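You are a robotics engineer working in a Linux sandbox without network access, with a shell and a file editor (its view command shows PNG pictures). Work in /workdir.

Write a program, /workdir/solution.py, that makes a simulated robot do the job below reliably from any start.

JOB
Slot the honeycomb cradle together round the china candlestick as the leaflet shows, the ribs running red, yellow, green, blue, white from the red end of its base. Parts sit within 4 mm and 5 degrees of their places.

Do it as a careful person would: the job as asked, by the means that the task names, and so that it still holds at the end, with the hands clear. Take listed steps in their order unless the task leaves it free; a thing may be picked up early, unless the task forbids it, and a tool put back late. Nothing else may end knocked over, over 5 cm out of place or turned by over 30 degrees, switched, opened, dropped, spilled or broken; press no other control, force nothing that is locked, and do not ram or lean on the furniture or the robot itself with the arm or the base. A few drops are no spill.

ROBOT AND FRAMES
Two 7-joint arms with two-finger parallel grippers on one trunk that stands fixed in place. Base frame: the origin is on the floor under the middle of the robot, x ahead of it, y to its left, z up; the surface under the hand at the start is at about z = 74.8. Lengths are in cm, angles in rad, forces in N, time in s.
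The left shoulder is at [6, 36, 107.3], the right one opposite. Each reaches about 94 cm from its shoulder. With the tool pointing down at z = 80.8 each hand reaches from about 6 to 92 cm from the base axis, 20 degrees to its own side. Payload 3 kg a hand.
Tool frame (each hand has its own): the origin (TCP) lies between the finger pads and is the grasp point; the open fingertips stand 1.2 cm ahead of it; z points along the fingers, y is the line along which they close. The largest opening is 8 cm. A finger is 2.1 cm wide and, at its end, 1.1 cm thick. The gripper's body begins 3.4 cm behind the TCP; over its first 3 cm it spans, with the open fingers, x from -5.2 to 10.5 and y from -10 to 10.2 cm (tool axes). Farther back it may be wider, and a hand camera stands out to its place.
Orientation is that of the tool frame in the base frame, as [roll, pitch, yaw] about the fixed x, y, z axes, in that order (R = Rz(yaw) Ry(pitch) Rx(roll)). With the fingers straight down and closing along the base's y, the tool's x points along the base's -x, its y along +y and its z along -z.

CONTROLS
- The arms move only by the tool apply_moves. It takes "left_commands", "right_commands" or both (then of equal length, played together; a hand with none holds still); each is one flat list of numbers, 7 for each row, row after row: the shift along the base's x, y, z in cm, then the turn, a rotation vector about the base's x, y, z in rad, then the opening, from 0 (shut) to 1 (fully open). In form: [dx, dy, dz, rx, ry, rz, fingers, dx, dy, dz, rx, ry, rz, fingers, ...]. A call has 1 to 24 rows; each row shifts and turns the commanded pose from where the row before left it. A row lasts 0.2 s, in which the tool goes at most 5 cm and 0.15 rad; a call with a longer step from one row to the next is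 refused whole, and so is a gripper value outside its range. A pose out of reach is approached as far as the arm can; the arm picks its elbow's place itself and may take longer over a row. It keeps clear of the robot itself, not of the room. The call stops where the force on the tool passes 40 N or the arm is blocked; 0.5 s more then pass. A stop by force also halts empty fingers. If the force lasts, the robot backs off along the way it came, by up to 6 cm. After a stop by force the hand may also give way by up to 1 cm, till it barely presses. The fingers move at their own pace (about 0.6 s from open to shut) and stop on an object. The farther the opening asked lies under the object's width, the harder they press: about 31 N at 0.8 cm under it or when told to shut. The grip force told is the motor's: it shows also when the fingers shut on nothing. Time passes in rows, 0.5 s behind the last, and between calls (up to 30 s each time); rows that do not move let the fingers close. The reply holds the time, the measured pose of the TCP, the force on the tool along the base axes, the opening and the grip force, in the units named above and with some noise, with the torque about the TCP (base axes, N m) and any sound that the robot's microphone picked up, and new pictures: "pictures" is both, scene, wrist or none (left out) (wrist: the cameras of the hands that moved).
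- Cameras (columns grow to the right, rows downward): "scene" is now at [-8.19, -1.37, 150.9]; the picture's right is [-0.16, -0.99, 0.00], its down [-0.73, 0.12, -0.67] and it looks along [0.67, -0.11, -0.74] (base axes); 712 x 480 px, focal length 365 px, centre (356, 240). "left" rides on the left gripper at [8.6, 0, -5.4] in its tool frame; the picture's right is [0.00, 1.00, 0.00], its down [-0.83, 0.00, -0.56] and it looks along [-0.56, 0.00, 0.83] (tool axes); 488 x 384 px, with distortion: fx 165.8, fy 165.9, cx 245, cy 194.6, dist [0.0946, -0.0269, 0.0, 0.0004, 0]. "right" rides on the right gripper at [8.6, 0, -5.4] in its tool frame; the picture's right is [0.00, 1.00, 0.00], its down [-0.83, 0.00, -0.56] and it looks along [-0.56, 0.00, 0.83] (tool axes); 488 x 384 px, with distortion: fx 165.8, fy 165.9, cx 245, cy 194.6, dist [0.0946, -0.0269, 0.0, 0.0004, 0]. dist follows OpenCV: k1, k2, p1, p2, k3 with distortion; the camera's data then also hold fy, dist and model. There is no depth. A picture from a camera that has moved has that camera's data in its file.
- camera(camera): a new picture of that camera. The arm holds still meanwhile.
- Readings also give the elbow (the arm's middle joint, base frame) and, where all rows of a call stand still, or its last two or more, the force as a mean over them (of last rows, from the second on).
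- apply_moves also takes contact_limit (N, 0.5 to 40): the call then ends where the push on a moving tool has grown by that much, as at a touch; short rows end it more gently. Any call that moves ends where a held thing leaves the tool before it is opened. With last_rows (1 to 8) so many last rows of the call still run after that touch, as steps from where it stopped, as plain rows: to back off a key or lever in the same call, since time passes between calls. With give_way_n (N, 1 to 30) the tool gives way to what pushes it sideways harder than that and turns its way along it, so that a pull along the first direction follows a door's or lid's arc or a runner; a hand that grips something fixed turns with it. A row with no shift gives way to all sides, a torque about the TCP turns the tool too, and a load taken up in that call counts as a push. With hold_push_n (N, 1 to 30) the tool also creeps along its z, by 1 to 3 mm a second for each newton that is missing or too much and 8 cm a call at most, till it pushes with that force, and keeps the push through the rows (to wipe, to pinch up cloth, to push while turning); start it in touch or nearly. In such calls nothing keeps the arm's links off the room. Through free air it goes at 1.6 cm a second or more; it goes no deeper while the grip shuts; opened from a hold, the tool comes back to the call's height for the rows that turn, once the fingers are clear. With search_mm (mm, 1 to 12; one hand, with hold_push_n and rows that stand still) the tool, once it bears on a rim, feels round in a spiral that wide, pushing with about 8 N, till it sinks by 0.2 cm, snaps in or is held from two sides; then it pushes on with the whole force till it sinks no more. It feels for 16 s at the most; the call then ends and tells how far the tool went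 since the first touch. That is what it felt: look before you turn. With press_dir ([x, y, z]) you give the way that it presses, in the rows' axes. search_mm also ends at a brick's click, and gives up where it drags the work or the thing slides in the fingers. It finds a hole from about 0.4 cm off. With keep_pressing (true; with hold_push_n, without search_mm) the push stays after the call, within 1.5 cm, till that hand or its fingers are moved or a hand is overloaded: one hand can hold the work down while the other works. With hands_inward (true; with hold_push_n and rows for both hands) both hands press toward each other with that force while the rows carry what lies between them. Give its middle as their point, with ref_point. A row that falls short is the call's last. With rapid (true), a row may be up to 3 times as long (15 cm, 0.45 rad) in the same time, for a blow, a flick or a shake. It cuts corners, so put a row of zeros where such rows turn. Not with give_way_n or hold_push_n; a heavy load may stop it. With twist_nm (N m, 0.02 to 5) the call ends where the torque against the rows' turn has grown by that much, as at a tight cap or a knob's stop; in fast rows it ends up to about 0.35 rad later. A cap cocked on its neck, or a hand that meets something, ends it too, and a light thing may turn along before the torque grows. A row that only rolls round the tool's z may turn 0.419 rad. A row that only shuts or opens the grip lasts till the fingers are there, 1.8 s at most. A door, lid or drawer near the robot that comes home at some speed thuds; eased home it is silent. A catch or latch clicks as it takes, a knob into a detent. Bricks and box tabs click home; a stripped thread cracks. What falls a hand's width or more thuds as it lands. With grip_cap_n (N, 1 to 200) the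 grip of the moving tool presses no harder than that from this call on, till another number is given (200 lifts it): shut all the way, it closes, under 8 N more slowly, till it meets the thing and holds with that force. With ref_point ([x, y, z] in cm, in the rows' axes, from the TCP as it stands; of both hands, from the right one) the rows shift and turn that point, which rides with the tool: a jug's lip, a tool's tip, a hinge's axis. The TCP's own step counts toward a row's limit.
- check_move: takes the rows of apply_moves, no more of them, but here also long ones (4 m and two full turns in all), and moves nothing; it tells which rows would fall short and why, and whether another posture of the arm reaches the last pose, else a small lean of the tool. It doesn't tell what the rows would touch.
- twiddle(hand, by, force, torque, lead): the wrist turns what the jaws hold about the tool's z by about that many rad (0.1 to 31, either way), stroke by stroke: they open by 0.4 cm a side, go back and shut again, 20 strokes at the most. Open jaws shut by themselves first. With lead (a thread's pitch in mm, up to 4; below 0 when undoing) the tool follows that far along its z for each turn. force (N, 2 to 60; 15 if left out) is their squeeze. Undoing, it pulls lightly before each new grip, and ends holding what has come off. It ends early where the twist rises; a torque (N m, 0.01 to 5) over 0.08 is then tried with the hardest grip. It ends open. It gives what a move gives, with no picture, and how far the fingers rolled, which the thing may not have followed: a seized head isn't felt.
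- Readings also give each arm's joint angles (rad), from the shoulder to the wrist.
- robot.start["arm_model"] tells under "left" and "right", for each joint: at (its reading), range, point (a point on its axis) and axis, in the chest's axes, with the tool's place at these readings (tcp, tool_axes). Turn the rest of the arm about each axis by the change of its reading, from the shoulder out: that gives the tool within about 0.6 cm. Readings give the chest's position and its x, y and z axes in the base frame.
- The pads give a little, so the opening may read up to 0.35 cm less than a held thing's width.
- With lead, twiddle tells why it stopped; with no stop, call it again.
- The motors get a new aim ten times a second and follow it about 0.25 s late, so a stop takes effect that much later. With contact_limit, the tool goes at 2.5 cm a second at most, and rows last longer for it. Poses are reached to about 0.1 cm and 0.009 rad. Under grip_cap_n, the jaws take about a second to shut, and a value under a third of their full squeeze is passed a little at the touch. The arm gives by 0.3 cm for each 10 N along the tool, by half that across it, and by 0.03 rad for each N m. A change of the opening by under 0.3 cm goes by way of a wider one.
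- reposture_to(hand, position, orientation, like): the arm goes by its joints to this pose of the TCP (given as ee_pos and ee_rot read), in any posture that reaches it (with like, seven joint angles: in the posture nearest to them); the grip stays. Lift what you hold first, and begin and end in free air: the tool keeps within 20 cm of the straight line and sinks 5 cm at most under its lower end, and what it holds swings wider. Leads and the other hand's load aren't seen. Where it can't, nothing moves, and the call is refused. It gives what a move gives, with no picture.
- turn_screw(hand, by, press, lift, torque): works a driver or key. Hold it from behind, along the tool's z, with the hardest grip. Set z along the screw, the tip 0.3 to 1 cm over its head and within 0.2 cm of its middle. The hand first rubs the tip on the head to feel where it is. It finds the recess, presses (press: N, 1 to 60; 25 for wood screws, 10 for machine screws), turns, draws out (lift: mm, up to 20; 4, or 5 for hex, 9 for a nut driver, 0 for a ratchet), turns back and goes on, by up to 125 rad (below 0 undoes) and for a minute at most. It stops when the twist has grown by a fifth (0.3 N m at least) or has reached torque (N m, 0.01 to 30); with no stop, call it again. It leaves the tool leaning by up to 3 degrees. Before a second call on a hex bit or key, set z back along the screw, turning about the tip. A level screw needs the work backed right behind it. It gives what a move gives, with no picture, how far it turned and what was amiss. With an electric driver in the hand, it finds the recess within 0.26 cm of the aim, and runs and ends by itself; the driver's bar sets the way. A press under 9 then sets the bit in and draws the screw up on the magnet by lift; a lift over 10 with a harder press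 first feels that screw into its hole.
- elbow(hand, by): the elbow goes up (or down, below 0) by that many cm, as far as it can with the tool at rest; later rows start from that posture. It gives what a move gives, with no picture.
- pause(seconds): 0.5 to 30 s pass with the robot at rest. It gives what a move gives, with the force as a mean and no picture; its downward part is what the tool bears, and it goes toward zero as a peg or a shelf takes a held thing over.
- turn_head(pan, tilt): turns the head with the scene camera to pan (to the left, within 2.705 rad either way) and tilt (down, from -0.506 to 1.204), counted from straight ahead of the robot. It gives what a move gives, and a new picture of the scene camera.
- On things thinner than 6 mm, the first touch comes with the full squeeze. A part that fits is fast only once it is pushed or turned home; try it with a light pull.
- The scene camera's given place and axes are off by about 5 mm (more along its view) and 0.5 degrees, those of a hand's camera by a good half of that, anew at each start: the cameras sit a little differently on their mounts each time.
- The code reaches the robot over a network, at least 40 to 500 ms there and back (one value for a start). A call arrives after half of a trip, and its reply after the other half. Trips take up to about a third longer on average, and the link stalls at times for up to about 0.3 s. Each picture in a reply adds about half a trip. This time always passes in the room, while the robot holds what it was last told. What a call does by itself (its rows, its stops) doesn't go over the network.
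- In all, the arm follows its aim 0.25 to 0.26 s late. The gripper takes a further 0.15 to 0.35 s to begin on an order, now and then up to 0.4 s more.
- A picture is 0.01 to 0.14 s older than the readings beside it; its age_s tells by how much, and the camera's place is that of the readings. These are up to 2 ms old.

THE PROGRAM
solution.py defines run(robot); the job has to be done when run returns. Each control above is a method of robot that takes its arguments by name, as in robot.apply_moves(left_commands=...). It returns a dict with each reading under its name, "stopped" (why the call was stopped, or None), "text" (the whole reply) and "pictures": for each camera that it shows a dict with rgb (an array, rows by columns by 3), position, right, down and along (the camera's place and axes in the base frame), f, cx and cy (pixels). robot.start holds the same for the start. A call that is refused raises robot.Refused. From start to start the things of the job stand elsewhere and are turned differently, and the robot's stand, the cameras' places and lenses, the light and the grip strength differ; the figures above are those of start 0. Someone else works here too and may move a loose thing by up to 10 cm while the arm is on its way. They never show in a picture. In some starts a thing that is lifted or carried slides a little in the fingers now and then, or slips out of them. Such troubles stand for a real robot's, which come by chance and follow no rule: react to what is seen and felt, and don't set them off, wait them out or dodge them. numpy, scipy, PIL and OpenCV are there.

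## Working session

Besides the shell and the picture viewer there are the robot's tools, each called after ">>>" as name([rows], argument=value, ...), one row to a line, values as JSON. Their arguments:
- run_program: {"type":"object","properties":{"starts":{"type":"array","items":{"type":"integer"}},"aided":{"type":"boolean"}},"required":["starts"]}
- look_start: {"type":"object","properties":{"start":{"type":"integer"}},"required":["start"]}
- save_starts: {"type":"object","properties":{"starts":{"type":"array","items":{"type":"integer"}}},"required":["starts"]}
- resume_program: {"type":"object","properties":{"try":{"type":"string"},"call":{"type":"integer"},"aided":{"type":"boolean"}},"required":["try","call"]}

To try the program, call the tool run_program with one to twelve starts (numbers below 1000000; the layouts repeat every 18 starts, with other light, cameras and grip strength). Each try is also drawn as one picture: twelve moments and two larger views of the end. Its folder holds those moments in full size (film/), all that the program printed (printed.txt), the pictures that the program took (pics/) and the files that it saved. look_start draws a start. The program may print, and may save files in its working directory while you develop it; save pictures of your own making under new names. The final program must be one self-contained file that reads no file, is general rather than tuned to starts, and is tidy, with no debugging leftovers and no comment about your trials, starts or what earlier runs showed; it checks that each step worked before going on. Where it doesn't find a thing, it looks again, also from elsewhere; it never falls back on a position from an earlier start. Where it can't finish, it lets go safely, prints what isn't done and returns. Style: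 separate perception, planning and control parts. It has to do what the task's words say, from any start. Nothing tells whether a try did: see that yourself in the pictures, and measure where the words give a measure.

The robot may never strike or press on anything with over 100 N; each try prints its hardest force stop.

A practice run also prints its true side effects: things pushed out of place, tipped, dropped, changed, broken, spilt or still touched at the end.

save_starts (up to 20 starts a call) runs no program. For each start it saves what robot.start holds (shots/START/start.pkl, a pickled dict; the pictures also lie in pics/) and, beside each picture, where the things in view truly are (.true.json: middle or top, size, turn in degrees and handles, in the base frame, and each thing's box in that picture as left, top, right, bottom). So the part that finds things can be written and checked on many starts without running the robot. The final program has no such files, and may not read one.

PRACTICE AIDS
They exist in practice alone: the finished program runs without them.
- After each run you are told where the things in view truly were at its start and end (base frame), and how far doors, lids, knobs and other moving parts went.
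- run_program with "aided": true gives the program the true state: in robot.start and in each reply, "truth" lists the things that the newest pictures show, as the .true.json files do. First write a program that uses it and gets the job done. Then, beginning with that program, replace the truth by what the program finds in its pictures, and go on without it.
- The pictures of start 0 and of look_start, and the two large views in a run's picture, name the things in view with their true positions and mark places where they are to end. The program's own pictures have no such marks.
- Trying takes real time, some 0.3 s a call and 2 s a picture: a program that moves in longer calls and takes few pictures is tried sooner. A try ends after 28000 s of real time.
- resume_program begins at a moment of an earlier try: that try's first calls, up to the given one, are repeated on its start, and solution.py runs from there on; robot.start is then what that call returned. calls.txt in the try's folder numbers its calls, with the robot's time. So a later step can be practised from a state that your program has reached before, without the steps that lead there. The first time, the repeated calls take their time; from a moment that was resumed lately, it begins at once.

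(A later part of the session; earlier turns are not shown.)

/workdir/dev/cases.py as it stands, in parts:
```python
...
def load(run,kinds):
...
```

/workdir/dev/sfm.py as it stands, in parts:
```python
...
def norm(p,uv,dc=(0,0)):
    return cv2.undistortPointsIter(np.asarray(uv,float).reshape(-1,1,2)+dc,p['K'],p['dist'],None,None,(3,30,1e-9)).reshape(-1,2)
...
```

```bash
cd /workdir; cat dev/trace.py dev/recorder.py dev/mkdev.sh dev/mk.sh dev/cases.py dev/logshow.py dev/hist.py
```

```text
# ---------------------------------------------------------------- development trace
import time as _time
DEBUG = type('Sink', (), {'append': lambda s, x: None})()
KIND={'wall':'wall','lower':'lower','upper':'upper','rail':'rail','candlestick':'stick','cradle base':'base'}
def kind_of(t):
    for k,v in KIND.items():
        if k in t['name']: return v,(t['name'].split('-')[0] if 'taped' in t['name'] else '')
def _report(rec, word, part, pose=None):
    pose = part.pose if pose is None else pose
    L=[t for t in rec.truth or [] if kind_of(t)==(part.kind,part.colour)]
    if pose is None or not L: return print('  ', word, part.name, 'no pose' if pose is None else pose[:3, 3])
    c=apply(pose,[0,0,BOARD[part.kind][1]/2 if part.kind in BOARD else 0]); t=min(L,key=lambda t:np.linalg.norm(t['centre']-c)); d=t['centre']-c
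    print('  ',word,part.name,'true off',d,'yaw',t['yaw'],round(heading(pose[:3,0]),1),'tilt',t.get('tilt'),'!!!' if np.linalg.norm(d)>0.3 else '')
_plain_run = run
def run(robot):
    np.set_printoptions(suppress=True,linewidth=200,precision=2,legacy='1.25')
    rec=Recorder(robot); out=sys.stdout; sys.stdout=open('dev.txt','w',buffering=1); notes=[]
    def wrap(name, after=None, tag=True):
        f=getattr(Job,name)
        def g(self,*a,**k):
            old=rec.tag; rec.job=self
            if tag: rec.tag=name
            if name in('fit','search','correct'): print('=====',name,[x.name for x in a if isinstance(x,Part)])
            if name in('search','correct'): notes.append((name,[x.name for x in a if isinstance(x,Part)][0]))
            try: r=f(self,*a,**k)
            finally: rec.tag=old
            if after: after(self,r,*a)
            if name in('pick_up','deliver','confirm','lower') and not r: print('   FAILED',name); notes.append((name,[x.name for x in a if isinstance(x,Part)][0]))
            return r
        setattr(Job,name,g)
    def plan(s,p,part,goals,*a):
        if p is None: return print('   NO PLAN')
        h=p.hand; G=p.grasp
        print('   plan',h,'at',G[:3,3],'z',G[:3,2],'yaw',round(split_yaw(h,p.pick)[0]),round(split_yaw(h,p.place)[0]),'lean',np.degrees(p.source[:2,2]),np.degrees(p.goal[:2,2]),'cost',round(p.cost,1),'stretch',round(stretch(h,p.pick),1),round(stretch(h,p.place),1),'bend',round(bend(h,p.pick),2),round(bend(h,p.place),2))
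    def surveyed(s,r):
        rec.truth=rec.known
        for p in [s.bench.base]+s.bench.parts: _report(rec,'survey',p)
        print('   mounts',[s.mounts[h][:3,3] for h in HANDS])
    for n in('park','search','lower','correct','free_rails','let_go','look_closely'): wrap(n)
    wrap('survey',surveyed); wrap('choose',plan,False); wrap('confirm',lambda s,r,part,g:_report(rec,'prepared',part)); wrap('pick_up'); wrap('deliver')
    wrap('fit',lambda s,r,part:_report(rec,'RESULT',part))
    cases=[]; plain_view=Job.view
    def view(self,hand):
        v=plain_view(self,hand); v.index=len(rec.log)-1; v.hand=hand; return v
    Job.view=view
    pp=lambda p:(p.kind,p.colour,p.pose.copy())
    vv=lambda vs:[(v.index,v.hand,v.camera.copy(),v.tool.copy()) for v in vs]
    G=globals(); f1,f2,f3=seat_error,support_near,remeasure
    def g1(part,views,others): cases.append(('seat',pp(part),vv(views),[pp(o) for o in others])); return f1(part,views,others)
    def g2(part,view,others): cases.append(('still',pp(part),vv([view]),[pp(o) for o in others])); return f2(part,view,others)
    def g3(part,views,others):
        if rec.tag=='confirm': cases.append(('settle',pp(part),vv(views),[pp(o) for o in others]))
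        return f3(part,views,others)
    G.update(seat_error=g1,support_near=g2,remeasure=g3)
    f4=Job.lower
    def g4(self,hand,part,plan):
        rec.tag='held'; v=self.view(hand); held=replace(part,pose=v.tool@inverse(plan.grasp)); rec.tag='deliver'
        cases.append(('held',pp(held),vv([v]),[pp(o) for o in self.bench.placed(part)])); _report(rec,'held',held)
        return f4(self,hand,part,plan)
    Job.lower=g4
    try: _plain_run(rec)
    finally:
        rec.save(); pickle.dump(cases,open('cases.pkl','wb')); sys.stdout.close(); sys.stdout=out
        print(notes,[l[:200] for l in open('dev.txt') if l.startswith(('Stopped','The cradle'))],rec.n,'calls',round(_time.process_time()),'s cpu')


# ---------------------------------------------------------------- development recorder
import pickle, sys
class Recorder:
    def __init__(s, robot):
        s.r = robot; s.Refused = robot.Refused; s.log = []; s.tag = ''; s.start = robot.start
        s.truth = robot.start.get('truth'); s.n = 0; s.known = []; s.keep('start', {}, robot.start); s.last = {}
    def keep(s, name, args, o):
        e = {k: v for k, v in o.items() if k != 'pictures'}
        e['pictures'] = {c: dict(p, rgb=cv2.imencode('.png', p['rgb'])[1]) for c, p in (o.get('pictures') or {}).items()}
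        if o.get('truth') is not None: 
            s.truth = o['truth']; s.known = o['truth'] + [t for t in s.known if not any(u['name'] == t['name'] and np.linalg.norm(np.subtract(u['centre'], t['centre'])) < 1 for u in o['truth'])]
        s.log.append(dict(call=name, args=args, tag=s.tag, reply=e))
    def __getattr__(s, name):
        def call(**args):
            s.n += 1
            try: o = getattr(s.r, name)(**args)
            except s.Refused as e:
                print('   REFUSED', name, e); raise
            s.keep(name, args, o)
            if name == 'apply_moves':
                h = 'left' if 'left_commands' in args else 'right'
                extra = [l for l in o['text'].split('\n') if not l.startswith(('left', 'right', 'time', 'chest', 'head'))]
                print(f"  #{s.n} {o['time_s']:.1f} {h[0]} {s.tag} n{len(args[h+'_commands'])//7}", o[h+'_ee_pos'], 'F', o.get(h+'_mean force', o[h+'_ft_force']), o[h+'_ft_torque'], 'w', o[h+'_grip_width'], o[h+'_gripper_force'], 'q', np.round(o[h+'_joint angles'], 1), ' '.join(extra)[:200])
            if name == 'reposture_to': print('   REPOSTURE', args['hand'], o[args['hand']+'_joint angles'])
            if name == 'check_move' and 'fall short' in o['text']: print('   check', o['text'][:160].replace('\n', ' '))
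            return o
        return call
    def save(s):
        pickle.dump(s.log, open('log.pkl', 'wb'))
#!/bin/sh
cd /workdir; dev/mk.sh src/a_head.py src/b_kit.py src/c_perception.py src/d_plan.py src/e_control.py src/f_job.py dev/recorder.py dev/trace.py
#!/bin/sh
cd /workdir; for f in "$@"; do cat $f; echo; echo; done > solution.py; python3 -c "import solution"
from util import *
from sol import *
def load(run,kinds):
    L=pickle.load(open(f'/workdir/runs/{run}/log.pkl','rb')); out=[]
    for kind,p,vs,others in pickle.load(open(f'/workdir/runs/{run}/cases.pkl','rb')):
        if kind not in kinds or not vs: continue
        views=[]
        for i,h,cam,tool in vs:
            pic=L[i]['reply']['pictures'][h]; v=View(dict(pic,rgb=cv2.imdecode(pic['rgb'],1)),tool,[e['reply'][h+'_grip_width'] for e in L[:i+1] if h+'_grip_width' in e['reply']][-1]); v.camera=cam; v.index=i; views.append(v)
        part=Part(*p); T=[t for i,*_ in vs for t in L[i]['reply'].get('truth') or [] if kind_of(t)==p[:2]]
        t=min(T,key=lambda t:np.linalg.norm(truth_pose(t)[:3,3]-part.pose[:3,3])) if T else None
        out.append((part,views,[Part(*o) for o in others],t))
    return out
R10=[f'010_start{s}' for s in (36,19,20,22,23,24,25,26,29,32)]
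R11=[f'011_start{s}' for s in (29,25,23,26,21,27,28,30,31,33,34,35)]
"""python3 dev/logshow.py run out scale cols tags|indices...   (tag or tag:n or tag:a-b)"""
import sys,pickle,cv2,numpy as np
def pictures(run):
    L=pickle.load(open(f'runs/{run}/log.pkl','rb')); out=[]
    for i,e in enumerate(L):
        for c,p in e['reply']['pictures'].items(): out.append((i,e['tag'],c,p))
    return out
def sheet(ims,out,scale,cols):
    H=max(i.shape[0] for i in ims);W=max(i.shape[1] for i in ims)
    ims=[cv2.copyMakeBorder(i,0,H-i.shape[0],0,W-i.shape[1],0) for i in ims]
    while len(ims)%cols: ims.append(np.zeros_like(ims[0]))
    im=np.vstack([np.hstack(ims[r:r+cols]) for r in range(0,len(ims),cols)])
    cv2.imwrite(out,cv2.resize(im,None,fx=scale,fy=scale,interpolation=cv2.INTER_CUBIC if scale>1 else cv2.INTER_AREA)[...,::-1])
if __name__=='__main__':
    run,out,scale,cols=sys.argv[1:5]; P=pictures(run); sel=[]
    for a in sys.argv[5:]:
        if a.isdigit(): sel+=[p for p in P if p[0]==int(a)]; continue
        t,_,r=a.partition(':'); Q=[p for p in P if p[1]==t]
        if r: lo,_,hi=r.partition('-'); Q=Q[int(lo):int(hi or lo)+1]
        sel+=Q
    ims=[]
    for i,t,c,p in sel:
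        im=cv2.imdecode(p['rgb'],1); cv2.putText(im,f'{i} {t} {c}',(4,14),0,0.45,(255,255,0),1); ims.append(im)
    sheet(ims,'v/'+out+'.png',float(scale),int(cols))
import sys,pickle
L=pickle.load(open(f'/workdir/runs/{sys.argv[1]}/log.pkl','rb')); last=None
for i,e in enumerate(L):
    T=[t for t in e['reply'].get('truth') or [] if sys.argv[2] in t['name']]
    s=sorted((tuple(round(x,1) for x in t['centre']),t['yaw'],t.get('tilt')) for t in T)
    if s and s!=last and (len(sys.argv)<4 or int(sys.argv[3])<=i<=int(sys.argv[4])): print(i,e['tag'],s); last=s
```

```bash
cd /workdir; cat dev/t_above.py; python3 dev/t_above.py 011 | cut -c1-400; grep -c "===== correct" runs/01[01]*/dev.txt; grep -h "===== correct" runs/01[01]*/dev.txt | sort | uniq -c
```

```text
import re,glob,sys,collections,numpy as np
np.set_printoptions(suppress=True,precision=2,linewidth=220)
seat={'side wall':0,'lower':0,'upper':5,'rail':8,'candle':5}; out=collections.defaultdict(list)
for f in sorted(glob.glob(f'runs/{sys.argv[1]}_*/dev.txt')):
    kind=None; base=76.3
    for l in open(f):
        if l.startswith('   survey base'): base=76.3-float(re.findall(r'-?\d+\.\d*',l)[2])
        if l.startswith('===== fit'): kind=[k for k in seat if k in l][0]; n=0
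        if l.startswith('   plan'): g=[float(x) for x in re.findall(r'-?\d+\.\d*',l)[:3]]; n=0
        if kind and ' lower n' in l: z=float(re.findall(r'-?\d+\.\d*',l)[3]); n+=1
        if kind and ' let_go' in l and n: out[kind].append((z-base-seat[kind]-g[2],n,f[9:16])); n=0
for k,v in out.items(): print(k,np.sort([a for a,*_ in v]),[(round(a,2),n,f) for a,n,f in v if n>2])
side wall [-0.35 -0.28 -0.28 -0.28 -0.25 -0.25 -0.2  -0.18 -0.17 -0.15 -0.14 -0.12 -0.11 -0.1  -0.1  -0.07 -0.07 -0.05 -0.01  0.    0.01  0.01  0.38] [(-0.15, 3, 'start21'), (0.38, 4, 'start25'), (0.0, 8, 'start33')]
lower [-1.56 -0.18 -0.17 -0.14 -0.13 -0.13 -0.13 -0.12 -0.11 -0.1  -0.1  -0.09 -0.09 -0.08 -0.08 -0.07 -0.06 -0.06 -0.05 -0.05 -0.04 -0.04 -0.04 -0.04 -0.03 -0.03 -0.03 -0.02 -0.02 -0.01  0.    0.    0.    0.01  0.01  0.02
  0.02  0.04  0.04  0.04  0.05  0.05  0.06  0.07  0.09  0.09  0.1   0.11  0.13  0.13  0.15  0.15  0.19  0.29  0.32  0.46] [(0.15, 3, 'start21'), (-0.13, 3, 'start21'), (0.29, 5, 'start23'), (-0.05, 13, 'start23'), (0.32, 4, 'start23'), (-0.04, 3, 'start29'), (0.46, 5, 'start29')]
candle [1.22 1.24 1.25 1.26 1.27 1.32 1.33 1.35 1.38 1.39 1.47] []
upper [-4.52 -0.28 -0.23 -0.21 -0.21 -0.21 -0.18 -0.18 -0.18 -0.18 -0.16 -0.16 -0.15 -0.15 -0.15 -0.14 -0.14 -0.14 -0.13 -0.13 -0.13 -0.13 -0.12 -0.12 -0.11 -0.11 -0.09 -0.09 -0.09 -0.08 -0.08 -0.06 -0.05 -0.05 -0.05 -0.05
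 -0.04 -0.04 -0.04 -0.03 -0.02 -0.01 -0.01  0.01  0.03  0.04  0.04  0.05  0.06  0.07  0.11  0.14  0.21  0.24] [(0.24, 3, 'start33'), (-4.52, 80, 'start33')]
rail [-0.3  -0.24 -0.24 -0.23 -0.21 -0.21 -0.2  -0.19 -0.18 -0.18 -0.15 -0.15 -0.15 -0.14 -0.12 -0.12 -0.12 -0.11 -0.04  0.07] [(-0.12, 4, 'start28')]
runs/010_start19/dev.txt:2
runs/010_start20/dev.txt:0
runs/010_start22/dev.txt:1
runs/010_start23/dev.txt:2
runs/010_start24/dev.txt:2
runs/010_start25/dev.txt:0
runs/010_start26/dev.txt:2
runs/010_start29/dev.txt:0
runs/010_start32/dev.txt:2
runs/010_start36/dev.txt:2
runs/011_start21/dev.txt:1
runs/011_start23/dev.txt:0
runs/011_start25/dev.txt:4
runs/011_start26/dev.txt:1
runs/011_start27/dev.txt:0
runs/011_start28/dev.txt:1
runs/011_start29/dev.txt:4
runs/011_start30/dev.txt:1
runs/011_start31/dev.txt:1
runs/011_start33/dev.txt:1
runs/011_start34/dev.txt:1
runs/011_start35/dev.txt:0
     23 ===== correct ['candlestick']
      4 ===== correct ['side wall']
      1 ===== correct ['top rail']
```

```bash
cd /workdir; grep -h "held" runs/011*/dev.txt | grep '!!!' | grep -v candlestick | cut -c1-150; echo; grep -h "held candlestick" runs/011*/dev.txt | cut -c1-150; echo; grep -n "side wall" -A0 runs/011_start25/dev.txt | cut -c1-160
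```

```text
   held top rail true off [0.   0.21 0.28] yaw 90.0 90.2 tilt 0 !!!
   held red lower rib true off [ 0.21 -0.04 -0.22] yaw 0.0 -0.2 tilt 1 !!!
   held red lower rib true off [ 0.2   0.04 -1.25] yaw 0.0 0.1 tilt 7 !!!
   held blue lower rib true off [-0.06 -0.05 -0.35] yaw -180.0 -179.8 tilt 3 !!!
   held white lower rib true off [-0.07 -0.01 -0.67] yaw -180.0 -180.0 tilt 4 !!!
   held top rail true off [0.02 0.27 0.15] yaw -90.0 90.2 tilt 0 !!!
   held top rail true off [ 0.02 -0.08  0.32] yaw -90.0 90.4 tilt 1 !!!
   held green lower rib true off [-0.13  0.01 -0.34] yaw 0.0 0.1 tilt 4 !!!
   held blue lower rib true off [-0.01  0.08 -0.42] yaw 0.0 0.3 tilt 1 !!!
   held white lower rib true off [ 0.21  0.04 -0.5 ] yaw 0.0 -0.4 tilt 3 !!!
   held side wall true off [ 0.02 -0.09  0.3 ] yaw -90.0 90.2 tilt 0 !!!
   held top rail true off [0.04 0.27 0.31] yaw -90.0 89.9 tilt 0 !!!
   held yellow lower rib true off [-0.01 -0.03  0.33] yaw 0.0 0.3 tilt 0 !!!
   held white lower rib true off [-0.1  -0.01 -0.45] yaw 180.0 179.6 tilt 4 !!!
   held blue upper rib true off [-0.1   0.09 -1.18] yaw 0.0 -0.3 tilt 2 !!!
   held blue upper rib true off [-0.14  0.17 -1.06] yaw 0.0 -0.2 tilt 10 !!!

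   held candlestick true off [-0.05  0.1  -0.08] yaw -61.0 -90.0 tilt 89 
   held candlestick true off [-0.02  0.14 -0.1 ] yaw -90.0 -89.9 tilt 64 
   held candlestick true off [ 0.02  0.09 -0.07] yaw -98.0 -90.0 tilt 89 
   held candlestick true off [-0.05  0.11 -0.02] yaw -104.0 -89.7 tilt 88 
   held candlestick true off [-0.01  0.02 -0.06] yaw -93.0 -90.0 tilt 65 
   held candlestick true off [-0.01  0.09  0.05] yaw -120.0 -90.0 tilt 89 
   held candlestick true off [ 0.02 -0.01 -0.02] yaw -123.0 -89.9 tilt 89 
   held candlestick true off [ 0.01 -0.01  0.03] yaw -63.0 -89.9 tilt 89 
   held candlestick true off [-0.03  0.11 -0.3 ] yaw -89.0 -90.1 tilt 62 !!!
   held candlestick true off [ 0.03  0.22 -0.33] yaw -107.0 -89.9 tilt 61 !!!
   held candlestick true off [-0.01  0.21 -0.13] yaw -91.0 -90.1 tilt 63 

30:   survey side wall true off [-0.07 -0.05  0.05] yaw -90.0 90.1 tilt 0 
31:   survey side wall true off [-0.04 -0.02  0.07] yaw -90.0 89.9 tilt 0 
--
46:===== fit ['side wall']
--
51:   prepared side wall true off [-0.06 -0.06  0.16] yaw -90.0 90.2 tilt 0 
--
60:   held side wall true off [-0.06 -0.2   0.21] yaw -90.0 90.1 tilt 1 
--
69:   seat side wall [ 0.78 -0.09  0.51] [ 0.05 -3.34 -0.21] 0.22
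70:===== correct ['side wall']
--
79:   seat side wall [ 0.79 -0.1   0.49] [-0.02 -3.56 -0.29] 0.23
80:===== correct ['side wall']
--
90:   seat side wall [ 0.8  -0.13  0.49] [-0.05 -3.44 -0.24] 0.23
91:===== correct ['side wall']
--
100:   seat side wall [ 0.87 -0.11  0.5 ] [ 0.   -3.41 -0.29] 0.23
101:===== correct ['side wall']
--
109:Stopped: the side wall does not sit in its place.  Not in place: side wall, side wall, red lower rib, yellow lower rib, green lower rib, blue lower rib, whi
```

```bash
cd /workdir; grep -n -i "left the\|leaves\|slip\|thud\|no longer" runs/0{08,09,10,11}*/dev.txt | cut -c1-330 | head -20
```

```text
runs/008_start16/dev.txt:363:  #427 617.5 r insert n21 [60.18, -9.66, 88.05] F [0.7, -0.6, 0.1] [0.01, -0.02, 0.03] w 0.03 29.1 q [ 1.6 -2.9 -0.6  0.4] heard: thud stopped in row 6 (right hand): the force on the tool changed by as much as was asked; the commanded pose now lies on the row's line, as far along as the tool got
runs/008_start16/dev.txt:365:  #428 618.5 r insert n16 [60.17, -9.64, 88.06] F [0.3, 0.2, -0.9] [0.0, -0.02, -0.01] w 0.03 29.4 q [ 1.6 -2.9 -0.6  0.4] heard: thud, thud
runs/008_start16/dev.txt:558:  #614 746.3 l carry n7 [71.7, 7.61, 91.16] F [-0.3, 0.0, -0.4] [0.03, 0.01, -0.04] w 0.01 30.8 q [ 1.5 -0.8  1.  -0.8] stops so far: 2 stopped in row 5 (left hand): the held thing left the tool; the commanded pose is now the measured one
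runs/010_start20/dev.txt:203:  #268 466.7 l deliver n24 [64.66, 6.59, 93.35] F [-1.2, -0.6, -1.1] [0.03, -0.04, -0.07] w 0.0 20.9 q [ 0.5  0.8  0.1  1.3 -0.3  1.6 -0.4] stopped in row 13 (left hand): the held thing left the tool; the commanded pose is now the measured one
```

```bash
cd /workdir; sed -n 190,212p runs/010_start20/dev.txt | cut -c1-260; sed -n 352,366p runs/008_start16/dev.txt | cut -c1-220;  sed -n 550,560p runs/008_start16/dev.txt | cut -c1-220; python3 dev/hist.py 010_start20 "white-taped lower" | tail -5; ls runs/010_start20 runs/010_start20/film
```

```text
   plan left at [7.25 0.   4.2 ] z [-0.47  0.   -0.88] yaw 0 -180 lean [ 0.01 -0.43] [0.23 0.04] cost 8.4 stretch 66.9 60.3 bend 1.41 0.35
  #252 440.6 l look_closely n24 [61.39, 2.66, 88.69] F [-0.8, -0.1, -0.4] [-0.01, 0.03, -0.02] w 7.97 0.1 q [ 0.5  0.5  0.   1.8 -0.   0.8  0.1] 
  #253 444.1 l look_closely n14 [66.21, 17.82, 84.6] F [0.17, 0.43, -0.01] [-0.02, -0.01, -0.01] w 7.97 0.1 q [ 0.2  0.8 -0.   1.4  0.4  1.4  0.5] 
  #256 448.1 l look_closely n11 [66.06, 21.29, 84.67] F [0.09, 0.3, -0.11] [-0.02, 0.0, -0.04] w 7.97 0.0 q [ 0.3  0.9 -0.   1.3 -0.1  1.5 -0.2] 
   settle 0.23
   prepared white lower rib true off [-0.04 -0.05 -0.14] yaw 0.0 0.0 tilt 0 
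  #259 451.9 l pick_up n7 [68.8, 19.19, 82.02] F [-0.1, 0.0, -1.2] [-0.02, -0.01, 0.02] w 1.8 0.1 q [ 0.2  0.9 -0.   1.2  0.1  1.4  0.2] 
  #260 453.2 l pick_up n3 [68.89, 18.98, 82.0] F [-0.1, -0.14, -0.17] [0.02, 0.0, -0.01] w 1.8 0.1 q [ 0.2  0.9 -0.   1.2  0.1  1.4  0.2] 
  #261 454.8 l pick_up n4 [68.68, 19.0, 82.06] F [0.0, -0.25, 0.29] [-0.01, 0.02, 0.01] w 1.8 0.0 q [ 0.2  0.9 -0.   1.2  0.1  1.4  0.2] 
   still 0.21
  #264 458.6 l pick_up n6 [68.8, 19.07, 79.1] F [-0.9, 0.6, 0.1] [-0.01, 0.04, -0.03] w 1.8 0.0 q [ 0.2  1.  -0.   1.2  0.1  1.4  0.2] 
  #265 460.3 l pick_up n3 [68.8, 19.08, 79.1] F [-0.13, -0.05, -0.11] [0.0, -0.01, -0.02] w 0.94 26.9 q [ 0.2  1.  -0.   1.2  0.1  1.4  0.2] 
  #266 462.1 l pick_up n5 [68.81, 19.0, 81.65] F [0.4, 0.0, -0.4] [-0.01, 0.04, 0.02] w 0.94 27.0 q [ 0.2  0.9 -0.   1.2  0.1  1.4  0.2] 
  #268 466.7 l deliver n24 [64.66, 6.59, 93.35] F [-1.2, -0.6, -1.1] [0.03, -0.04, -0.07] w 0.0 20.9 q [ 0.5  0.8  0.1  1.3 -0.3  1.6 -0.4] stopped in row 13 (left hand): the held thing left the tool; the commanded pose is now the measured one
  #269 468.5 l let_go n3 [64.67, 6.75, 93.39] F [0.15, 0.05, 0.06] [-0.01, 0.01, -0.01] w 0.99 0.0 q [ 0.5  0.8  0.1  1.3 -0.3  1.6 -0.4] 
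  #270 470.2 l let_go n5 [64.62, 6.7, 99.45] F [-0.5, -0.9, 0.0] [-0.03, 0.02, -0.01] w 0.99 0.1 q [ 0.5  0.7  0.1  1.2 -0.3  1.7 -0.4] 
===== search ['white lower rib']
  #272 473.7 l search n7 [56.19, 0.55, 90.01] F [-0.26, -0.34, -0.72] [0.01, 0.03, 0.03] w 8.01 0.0 q [ 0.6  0.8  0.1  1.4 -0.3  1.6 -0.3] 
  #275 476.9 l search n7 [56.05, 14.7, 90.15] F [-0.01, 0.43, -0.34] [0.03, -0.04, 0.04] w 8.01 0.1 q [ 0.4  0.5  0.1  1.8 -0.3  1.4 -0.4] 
  #278 480.1 l search n7 [70.14, 14.51, 90.06] F [0.44, 0.01, 0.51] [-0.01, -0.01, -0.01] w 8.01 0.0 q [ 0.4  1.   0.   1.  -0.4  1.7 -0.5] 
  #281 483.1 l search n7 [67.02, -0.41, 89.98] F [0.18, -0.68, 0.01] [0.02, -0.01, 0.01] w 8.01 0.0 q [ 0.6  1.   0.1  1.  -0.5  1.6 -0.8] 
  #284 486.0 l search n6 [61.07, 6.73, 90.2] F [-0.54, 0.51, -0.04] [-0.01, -0.02, -0.02] w 8.01 0.2 q [ 0.5  0.6  0.1  1.6 -0.5  1.3 -0.7] 
  #287 492.4 l search n15 [68.02, 18.51, 89.05] F [-0.02, 0.49, 0.1] [-0.01, 0.01, 0.05] w 8.01 0.1 q [ 0.3  0.7 -0.   1.4  0.1  1.4  0.2] 
   left 0.12
  #419 608.0 r grip n3 [59.32, -21.32, 79.17] F [-0.03, 0.16, 0.02] [0.01, -0.01, -0.01] w 0.9 40.5 q [ 2.  -1.9 -0.4 -0.8] 
   held blue upper rib off [-0.07  0.03  0.02] yaw 0.0 0 tilt 0 z [74.8, 80.0] 
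  #421 610.4 r lift n5 [59.39, -21.31, 81.66] F [0.1, 0.8, 0.6] [0.02, 0.0, -0.04] w 0.9 39.7 q [ 2.  -2.  -0.4 -0.7] 
   lift left 0.07
   lifted blue upper rib off [-0.04 -0.08  0.03] yaw 0.0 0 tilt 0 z [77.3, 82.5] 
   check right hand would fall short: row 4, 5 (row 4: joint 5, 6 at its end (1 is at the shoulder); short by 9.2 cm and 0.0 rad; another posture of the arm reaches the 
NO CARRY
  #424 614.3 r carry n22 [60.4, -11.95, 88.31] F [-2.6, -28.8, 9.3] [-0.65, -0.08, -0.86] w 1.0 39.7 q [ 1.6 -2.8 -0.6  0.3] 
  #425 615.2 r carry n11 [60.44, -11.63, 88.66] F [-3.0, -29.5, 10.3] [-0.67, -0.2, -0.83] w 1.07 40.3 q [ 1.6 -2.8 -0.6  0.3] 
   hover blue upper rib off [-0.12 -0.78 -0.01] yaw -7.0 -2 tilt 6 z [84.2, 89.9] !!!
  #427 617.5 r insert n21 [60.18, -9.66, 88.05] F [0.7, -0.6, 0.1] [0.01, -0.02, 0.03] w 0.03 29.1 q [ 1.6 -2.9 -0.6  0.4] heard: thud stopped in row 6 (right hand): the force on the tool changed by as much as was asked;
   above seat 2.35
  #428 618.5 r insert n16 [60.17, -9.64, 88.06] F [0.3, 0.2, -0.9] [0.0, -0.02, -0.01] w 0.03 29.4 q [ 1.6 -2.9 -0.6  0.4] heard: thud, thud
   above seat 2.36
   held top rail off [-0.04  0.11 -0.2 ] yaw -90.0 -90 tilt 1 z [74.8, 78.4] 
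  #608 736.8 l lift n5 [79.24, 31.83, 80.92] F [-0.4, -0.2, -0.5] [0.0, 0.03, 0.0] w 0.87 40.1 q [ 1.3 -0.8  1.  -1.2] the left wrist leant on something, up to 24 N stops so far: 1
   lift left 0.3
   lifted top rail off [ 0.05  0.17 -0.23] yaw -90.0 -90 tilt 1 z [77.0, 80.6] !!!
   check right hand would fall short: row 1, 2, 3, 4, 5 (row 1: joint 5, 6 at its end (1 is at the shoulder); short by 2.3 cm and 0.0 rad; another posture of the arm rea
  #612 739.2 l carry n13 [79.0, 31.64, 83.12] F [0.2, 0.9, 0.3] [-0.03, 0.0, 0.0] w 0.87 40.1 q [ 1.4 -0.8  1.1 -1.2] the left wrist leant on something, up to 26 N stops so far: 2 stopped in row 3 (left hand): the arm wa
NO CARRY
  #613 744.7 l carry n24 [73.19, 11.36, 90.69] F [11.6, 12.7, 3.4] [0.02, -0.5, 1.08] w 1.06 39.7 q [ 1.5 -0.8  1.  -0.8] the left wrist leant on something, up to 4 N stops so far: 2
  #614 746.3 l carry n7 [71.7, 7.61, 91.16] F [-0.3, 0.0, -0.4] [0.03, 0.01, -0.04] w 0.01 30.8 q [ 1.5 -0.8  1.  -0.8] stops so far: 2 stopped in row 5 (left hand): the held thing left the tool; the commanded pose is no
  #615 747.9 l carry n4 [71.04, 6.07, 91.78] F [0.33, 0.17, 0.29] [-0.01, -0.04, 0.03] w 0.01 30.6 q [ 1.5 -0.8  1.  -0.8] stops so far: 2
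   hover top rail off [ 12.78  -4.07 -15.39] yaw -85.0 -90 tilt 90 z [74.0, 75.0] !!!
0  [((61.5, 19.0, 77.3), 0.0, 0)]
265 pick_up [((61.5, 19.1, 77.3), 0.0, 0)]
266 pick_up [((61.5, 19.0, 79.9), 0.0, 0)]
268 deliver [((59.3, 13.8, 76.5), -21.0, 90)]
runs/010_start20:
calls.txt
cases.pkl
dev.txt
film
film.png
log.pkl
pics
printed.txt
solution.py

runs/010_start20/film:
00_0s.png
01_19s.png
02_49s.png
03_74s.png
04_128s.png
05_165s.png
06_220s.png
07_276s.png
08_348s.png
09_434s.png
10_538s.png
11_663s.png
```

```bash
cd /workdir; cp -r src dev/src_v11; sed -n 56,110p runs/011_start25/dev.txt | cut -c1-200 | head -30; grep -n "candlestick" runs/011*/dev.txt | grep "seat \|RESULT" | cut -c1-170
```

```text
  #82 128.4 l pick_up n5 [84.66, 18.79, 86.03] F [-0.9, -0.5, -0.9] [0.01, -0.04, 0.01] w 0.92 26.8 q [ 0.   1.1  0.3  0.9 -0.4  1.1 -1.2] 
  #84 133.3 l deliver n18 [63.36, -7.2, 88.34] F [-1.0, 0.4, -0.8] [0.0, -0.01, 0.01] w 0.92 27.3 q [ 0.3  0.8  0.5  1.5 -0.4  1.  -0.7] 
  #85 134.6 l deliver n3 [63.42, -7.21, 88.47] F [0.09, -0.17, -0.22] [0.04, 0.02, 0.01] w 0.92 26.8 q [ 0.3  0.8  0.5  1.5 -0.4  1.  -0.7] 
  #86 136.0 l deliver n4 [63.47, -7.23, 88.53] F [0.23, 0.0, -0.09] [-0.01, 0.01, 0.01] w 0.92 26.8 q [ 0.3  0.8  0.5  1.5 -0.4  1.  -0.7] 
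   held side wall true off [-0.06 -0.2   0.21] yaw -90.0 90.1 tilt 1 
  #88 138.7 l lower n9 [63.52, -7.11, 86.04] F [0.0, 2.2, 1.8] [-0.13, 0.04, -0.07] w 0.92 26.8 q [ 0.3  0.8  0.4  1.5 -0.4  0.9 -0.7] stopped in row 9 (left hand): the force on the tool changed by as
  #89 140.1 l lower n3 [63.42, -7.08, 85.78] F [-0.1, 1.8, 0.7] [-0.11, -0.09, -0.07] w 0.92 26.2 q [ 0.3  0.8  0.4  1.5 -0.4  0.9 -0.7] stopped in row 3 (left hand): the force on the tool changed by 
  #90 141.3 l lower n2 [63.38, -7.21, 85.69] F [-0.3, -0.4, 0.7] [-0.04, -0.02, -0.03] w 0.92 27.2 q [ 0.3  0.8  0.4  1.5 -0.4  0.9 -0.7] stopped in row 2 (left hand): the force on the tool changed by
  #91 142.3 l lower n2 [63.47, -7.24, 85.67] F [-2.1, 3.1, 10.2] [-0.19, 0.17, -0.03] w 0.92 27.1 q [ 0.3  0.8  0.4  1.4 -0.4  0.9 -0.7] 
  #92 144.4 l let_go n3 [63.47, -7.23, 85.69] F [0.0, 0.15, 0.35] [0.0, 0.01, 0.01] w 1.8 0.0 q [ 0.3  0.8  0.4  1.5 -0.4  0.9 -0.7] 
  #93 145.8 l let_go n4 [63.47, -7.11, 89.05] F [0.3, -0.3, 0.2] [0.0, -0.01, 0.0] w 1.8 0.0 q [ 0.3  0.8  0.4  1.4 -0.4  1.  -0.7] 
  #95 149.8 l look_closely n12 [62.62, -12.21, 90.32] F [0.34, -0.08, -0.19] [-0.01, 0.0, -0.02] w 8.01 0.0 q [ 0.6  0.8  0.3  1.4 -1.   1.  -1.3] 
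  #98 152.2 l look_closely n5 [53.85, -11.84, 90.34] F [-1.04, 0.43, 0.14] [-0.01, 0.01, 0.0] w 8.01 0.0 q [ 0.6  0.6  0.4  1.7 -1.   1.  -1.1] 
   seat side wall [ 0.78 -0.09  0.51] [ 0.05 -3.34 -0.21] 0.22
===== correct ['side wall']
  #101 158.4 l correct n12 [63.36, -16.36, 93.31] F [-0.06, -0.02, 0.18] [0.01, -0.01, 0.01] w 0.0 18.6 q [ 0.5  1.   0.4  1.  -0.3  1.2 -0.7] 
  #102 159.6 l correct n3 [63.4, -16.16, 93.43] F [0.37, -0.29, 0.19] [-0.01, -0.02, 0.04] w 0.0 19.0 q [ 0.5  1.   0.4  1.  -0.3  1.2 -0.7] 
  #103 162.2 l correct n9 [63.43, -16.23, 88.48] F [0.1, -0.1, 0.6] [0.03, -0.03, 0.01] w 0.0 19.2 q [ 0.5  1.   0.4  1.  -0.4  1.2 -0.7] 
  #104 164.8 l correct n11 [63.54, -16.18, 87.94] F [0.5, -0.2, 1.1] [-0.01, 0.05, 0.0] w 0.0 18.7 q [ 0.5  1.   0.4  1.  -0.4  1.1 -0.7] stopped in row 10 (left hand): the force on the tool changed b
  #105 165.8 l correct n2 [63.27, -16.15, 88.28] F [0.0, 1.4, 0.2] [-0.03, 0.01, -0.02] w 0.0 19.2 q [ 0.5  1.   0.4  1.  -0.4  1.2 -0.7] 
  #106 167.4 l correct n5 [63.16, -16.12, 94.42] F [0.4, 0.7, 0.4] [0.02, 0.02, 0.03] w 0.0 18.6 q [ 0.5  0.9  0.4  1.  -0.3  1.3 -0.7] 
  #108 171.6 l look_closely n12 [63.01, -12.09, 90.26] F [-0.5, 0.4, -0.5] [0.0, -0.02, 0.0] w 8.01 0.0 q [ 0.6  0.8  0.3  1.4 -0.9  1.  -1.3] 
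  #111 174.0 l look_closely n5 [54.21, -11.88, 90.35] F [-0.68, 0.46, 0.17] [0.03, 0.0, 0.0] w 8.01 0.0 q [ 0.6  0.6  0.3  1.7 -0.9  1.  -1.1] 
   seat side wall [ 0.79 -0.1   0.49] [-0.02 -3.56 -0.29] 0.23
===== correct ['side wall']
  #114 179.7 l correct n12 [63.3, -16.49, 93.33] F [0.15, -0.29, 0.37] [0.01, 0.01, 0.01] w 0.02 20.9 q [ 0.5  1.   0.4  1.  -0.3  1.2 -0.7] 
  #115 181.1 l correct n4 [63.42, -16.18, 93.42] F [0.08, 0.04, -0.07] [-0.03, 0.03, 0.02] w 0.02 21.1 q [ 0.5  0.9  0.4  1.  -0.3  1.2 -0.7] 
  #116 182.3 l correct n3 [63.42, -16.19, 93.41] F [-0.17, -0.16, -0.24] [0.03, 0.0, 0.03] w 0.02 20.9 q [ 0.5  0.9  0.4  1.  -0.3  1.2 -0.7] 
  #117 184.9 l correct n9 [63.35, -16.18, 88.43] F [0.0, 0.1, -0.8] [0.02, 0.02, 0.0] w 0.02 21.0 q [ 0.5  1.   0.3  1.  -0.3  1.2 -0.7] 
  #118 187.4 l correct n11 [63.55, -16.16, 87.94] F [0.0, -0.3, 0.6] [-0.01, 0.01, 0.02] w 0.02 21.1 q [ 0.5  1.   0.3  1.1 -0.3  1.1 -0.7] stopped in row 10 (left hand): the force on the tool changed
runs/011_start21/dev.txt:274:   seat candlestick [0.56 0.05 0.14] [ 0.   -0.97 -0.2 ] 0.18
runs/011_start21/dev.txt:285:   seat candlestick [0.06 0.04 0.06] [-0.   -0.07 -0.03] 0.18
runs/011_start21/dev.txt:286:   RESULT candlestick true off [ 0.06  0.06 -0.19] yaw -176.0 -90.0 tilt 90 
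runs/011_start23/dev.txt:266:   seat candlestick [0.17 0.04 0.09] [0.   0.52 0.28] 0.14
runs/011_start23/dev.txt:267:   RESULT candlestick true off [ 0.04 -0.25 -0.02] yaw -14.0 -89.9 tilt 90 
runs/011_start26/dev.txt:247:   seat candlestick [0.58 0.   0.13] [-0.   -0.81  0.22] 0.13
runs/011_start26/dev.txt:259:   seat candlestick [0.18 0.09 0.2 ] [ 0.   -0.97  0.37] 0.14
runs/011_start26/dev.txt:260:   RESULT candlestick true off [ 0.08 -0.03 -0.16] yaw -6.0 -90.0 tilt 90 
runs/011_start27/dev.txt:264:   seat candlestick [ 0.12 -0.05  0.09] [ 0.   -0.35 -0.1 ] 0.13
runs/011_start27/dev.txt:265:   RESULT candlestick true off [ 0.03 -0.26 -0.11] yaw -32.0 -90.0 tilt 90 
runs/011_start28/dev.txt:251:   seat candlestick [ 0.32 -0.16  0.08] [ 0.   -0.12  0.46] 0.16
runs/011_start28/dev.txt:263:   seat candlestick [ 0.13 -0.11  0.14] [-0.   -1.04  0.23] 0.17
runs/011_start28/dev.txt:264:   RESULT candlestick true off [-0.16 -0.04 -0.12] yaw -179.0 -90.0 tilt 90 
runs/011_start29/dev.txt:338:   seat candlestick [0.63 0.01 0.05] [-0.   -0.38 -0.14] 0.18
runs/011_start29/dev.txt:349:   seat candlestick [ 0.6  -0.01  0.05] [-0.   -0.49 -0.11] 0.17
runs/011_start29/dev.txt:360:   seat candlestick [0.66 0.03 0.12] [ 0.   -0.84 -0.14] 0.18
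runs/011_start29/dev.txt:371:   seat candlestick [0.56 0.01 0.12] [-0.   -1.8   0.04] 0.15
runs/011_start29/dev.txt:372:   RESULT candlestick true off [ 0.05 -0.4   0.05] yaw -30.0 -90.0 tilt 89 !!!
runs/011_start30/dev.txt:264:   seat candlestick [ 0.35 -0.03  0.11] [ 0.   -0.21  0.03] 0.16
runs/011_start30/dev.txt:274:   seat candlestick [0.2  0.02 0.14] [ 0.   -0.32  0.05] 0.18
runs/011_start30/dev.txt:275:   RESULT candlestick true off [ 0.05 -0.01 -0.17] yaw -5.0 -90.0 tilt 90 
runs/011_start31/dev.txt:245:   seat candlestick [0.61 0.   0.12] [-0. -0. -0.] 0.15
runs/011_start31/dev.txt:257:   seat candlestick [ 0.06 -0.01  0.18] [-0.   -1.13 -0.07] 0.15
runs/011_start31/dev.txt:258:   RESULT candlestick true off [-0.06  0.07 -0.09] yaw -1.0 -90.0 tilt 90 
runs/011_start33/dev.txt:258:   seat candlestick [ 0.44 -0.    0.14] [ 0.   -0.19  0.18] 0.17
runs/011_start33/dev.txt:270:   seat candlestick [ 0.09 -0.02  0.12] [ 0.   -0.53 -0.12] 0.18
runs/011_start33/dev.txt:271:   RESULT candlestick true off [-0.06  0.04 -0.09] yaw -2.0 -90.0 tilt 90 
runs/011_start34/dev.txt:253:   seat candlestick [ 0.29 -0.09  0.12] [-0.   -0.21  0.38] 0.18
runs/011_start34/dev.txt:265:   seat candlestick [0.21 0.   0.05] [ 0.   -0.4   0.36] 0.2
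runs/011_start34/dev.txt:266:   RESULT candlestick true off [-0.02 -0.04 -0.21] yaw -179.0 -90.0 tilt 90 
runs/011_start35/dev.txt:250:   seat candlestick [ 0.2 -0.   0.1] [-0.   -0.68  0.16] 0.16
runs/011_start35/dev.txt:251:   RESULT candlestick true off [ 0.05 -0.02 -0.03] yaw -8.0 -90.0 tilt 90 
```

```bash
cd /workdir; cat runs/011_start29/printed.txt | cut -c1-600 | head -30; tail -5 runs/011_start29/calls.txt | cut -c1-200; cat dev/util.py; ls runs/011_start29/pics | tail -3
```

```text
[('search', 'white lower rib'), ('correct', 'candlestick'), ('correct', 'candlestick'), ('correct', 'candlestick'), ('correct', 'top rail')] ['The cradle stands round the candlestick.\n'] 735 calls 356 s cpu
731 1221.0 s apply_moves
732 1221.2 s camera
733 1222.2 s check_move
734 1227.8 s apply_moves
735 1229.8 s apply_moves
from data import *
S=build()
KIND={'wall':'wall','lower':'lower','upper':'upper','rail':'rail','candlestick':'stick','cradle base':'base'}
def kind_of(t):
    for k,v in KIND.items():
        if k in t['name']: return v,(t['name'].split('-')[0] if 'taped' in t['name'] else '')
def truth_pose(t):
    c=t['centre']
    if 'cand' in t['name'] or 'base' in t['name']: return S.shift(*c)@S.turn('z',-90)
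    return S.shift(c[0],c[1],c[2]-t['size'][2]/2)@S.turn('z',t['yaw'])
def truth_parts(R,upto=None,since=0):
    """truth of all things as of record number upto (positions persist when unseen)"""
    known=[]
    for r in R[since:upto]:
        for key in {kind_of(t) for t in r['truth'] or [] if kind_of(t)}:
            new=[S.Part(*key,truth_pose(t)) for t in r['truth'] if kind_of(t)==key]
            old=[p for p in known if (p.kind,p.colour)==key]; n=2 if key[0] in('wall','rail') else 1
            old.sort(key=lambda p:-min(np.linalg.norm(p.pose[:3,3]-q.pose[:3,3]) for q in new))
            known=[p for p in known if (p.kind,p.colour)!=key]+new+old[:n-len(new)]
    return known
def overlay(view,parts,others=(),scale=3):
    im=cv2.resize(np.clip(view.image*1.15,0,255).astype(np.uint8),None,fx=scale,fy=scale,interpolation=cv2.INTER_CUBIC)
    sc=S.EdgeScan(parts,[view],others,1)
    for u,v in view.pixels(sc.points)[0]: cv2.circle(im,(int((u+.5)*scale),int((v+.5)*scale)),1,(0,255,255),-1)
    return im
783_left.png
786_left.json
786_left.png
```

```bash
cd /workdir; cat > dev/final.py <<'EOF'
"""python3 dev/final.py 011 : errors of the last seen true poses against the base's true pose"""
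import sys,glob,pickle,numpy as np
np.set_printoptions(suppress=True,precision=2,linewidth=220)
COL=('red','yellow','green','blue','white')
for d in sorted(glob.glob(f'/workdir/runs/{sys.argv[1]}_*')):
    try: L=pickle.load(open(d+'/log.pkl','rb'))
    except Exception: continue
    last={}
    for e in L:
        T=e['reply'].get('truth') or []
        for n in {t['name'] for t in T}:
            new=[t for t in T if t['name']==n]
            if len(new)>=len(last.get(n,[])): last[n]=new
    if not last: continue
    base=[v for k,v in last.items() if 'cradle base' in k][0][0]; b=np.array(base['centre']); out=[]
    for n,ts in last.items():
        for t in ts:
            c=np.array(t['centre'])-(b[0],b[1],76.3)
            if 'wall' in n and 'side' in n: g=(5*np.sign(c[0]),0,4.6)
            elif 'rail' in n and 'rack' not in n: g=(2.8*np.sign(c[0]),0,9.8)
            elif 'taped' in n: g=(0,9-4.5*COL.index(n.split('-')[0]),2.5 if 'lower' in n else 7.6)
            elif 'candlestick' in n and 'rest' not in n: g=(0,0,5)
            else: continue
            if 'rack' in n: continue
            out.append((np.linalg.norm(c-g),n,c-g,t.get('tilt')))
    out.sort(key=lambda o:-o[0])
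    print(d.split('/')[-1],'base',b[:2],base['yaw'],' | '.join(f'{n[:14]} {e} t{t}' for _,n,e,t in out[:3]))
EOF
python3 dev/final.py 011; python3 dev/final.py 010
```

```text
011_start21 base [58.4  0.5] -90.0 china candlest [ 0.  -0.2 -0.1] t90 | green-taped up [-0.1 -0.1  0. ] t0 | red-taped uppe [-0.1 -0.1  0. ] t0
011_start23 base [58.4 -9.5] -90.0 china candlest [ 0.  -0.3 -0.1] t90 | slotted top ra [-0.1  0.1 -0. ] t0 | red-taped uppe [-0.1  0.   0. ] t0
011_start25 base [68.4 -9.6] -90.0 yellow-taped u [ -1.9 -39.5  -6.5] t0 | white-taped lo [-1.9 37.6 -1.5] t0 | blue-taped low [-1.9 36.4 -1.5] t0
011_start26 base [58.3 -9.5] -90.0 china candlest [ 0.  -0.2 -0.1] t90 | slotted side w [-0.1  0.1  0. ] t0 | white-taped up [0.  0.1 0. ] t0
011_start27 base [68.4 -9.4] -90.0 china candlest [ 0.  -0.2 -0.1] t90 | slotted side w [-0.   0.1  0. ] t0 | red-taped uppe [0.  0.1 0. ] t0
011_start28 base [63.3  0.6] -90.0 china candlest [ 0.1 -0.3 -0.1] t90 | slotted top ra [ 0.1 -0.2 -0. ] t0 | slotted side w [ 0.1 -0.1  0. ] t0
011_start29 base [43.4  0.6] -90.0 china candlest [ 0.  -0.4  0. ] t90 | slotted top ra [ 0.1  0.  -0. ] t0 | white-taped lo [0.1 0.  0. ] t0
011_start30 base [68.4 -9.4] -90.0 china candlest [ 0.  -0.2 -0.1] t90 | slotted top ra [ 0.1 -0.1 -0. ] t0 | slotted top ra [ 0.1  0.  -0. ] t0
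011_start31 base [58.3 -9.4] -90.0 china candlest [ 0.1 -0.2 -0.1] t90 | slotted top ra [ 0.1  0.1 -0. ] t0 | blue-taped upp [0.1 0.1 0. ] t0
011_start33 base [63.2 -4.5] -90.0 slotted top ra [11.4 26.  -9.5] t0 | slotted top ra [ 8.3 26.  -9.5] t0 | white-taped up [ -1.7 -22.8  -6.5] t0
011_start34 base [68.3  0.6] -90.0 china candlest [ 0.  -0.3 -0.1] t90 | red-taped uppe [ 0.1 -0.1  0. ] t0 | yellow-taped u [ 0.1 -0.1  0. ] t0
011_start35 base [58.4  0.6] -90.0 china candlest [-0.1 -0.3 -0.1] t90 | slotted side w [-0.1 -0.1  0. ] t0 | green-taped lo [-0.1 -0.1  0. ] t0
010_start19 base [ 68.3 -14.4] -90.0 china candlest [ 0.1 -0.2 -0.1] t90 | red-taped uppe [0.1 0.  0. ] t0 | blue-taped low [0.1 0.  0. ] t0
010_start20 base [63.3 -9.5] -90.0 yellow-taped u [ -1.8 -39.6  -6.5] t0 | red-taped uppe [ -1.8 -34.2  -6.5] t0 | white-taped lo [-4.  32.3 -2.3] t90
010_start22 base [68.3 -4.4] -90.0 china candlest [ 0.  -0.2 -0.1] t90 | slotted top ra [-0.1 -0.1 -0. ] t0 | green-taped up [-0.1 -0.1  0. ] t0
010_start23 base [58.4 -9.4] -90.0 china candlest [ 0.  -0.2 -0.1] t90 | red-taped uppe [-0.1  0.   0. ] t0 | red-taped lowe [0.  0.1 0. ] t0
010_start24 base [63.3  0.6] -90.0 china candlest [ 0.  -0.2 -0.1] t90 | slotted top ra [ 0.1  0.  -0. ] t0 | slotted top ra [ 0.1  0.  -0. ] t0
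010_start25 base [68.2 -9.5] -90.0 yellow-taped u [ -1.7 -39.6  -6.5] t0 | white-taped lo [-1.7 37.5 -1.5] t0 | blue-taped low [-1.7 36.3 -1.5] t0
010_start26 base [58.3 -9.4] -90.0 china candlest [ 0.  -0.2 -0.1] t90 | slotted top ra [ 0.1 -0.1 -0. ] t0 | slotted top ra [ 0.1  0.  -0. ] t0
010_start29 base [43.3  0.5] -90.0 yellow-taped u [ -1.8 -39.6  -6.5] t0 | slotted top ra [ 31.8  22.  -10.3] t0 | white-taped lo [-1.8 37.5 -1.5] t0
010_start32 base [ 63.4 -14.4] -90.0 china candlest [-0.1 -0.1 -0.1] t90 | slotted top ra [-0.1  0.1 -0. ] t0 | white-taped lo [-0.1  0.1  0. ] t0
010_start36 base [58.3 -9.4] -90.0 china candlest [ 0.1 -0.2 -0.1] t90 | red-taped uppe [0.2 0.  0. ] t0 | slotted top ra [ 0.1  0.  -0. ] t0
```

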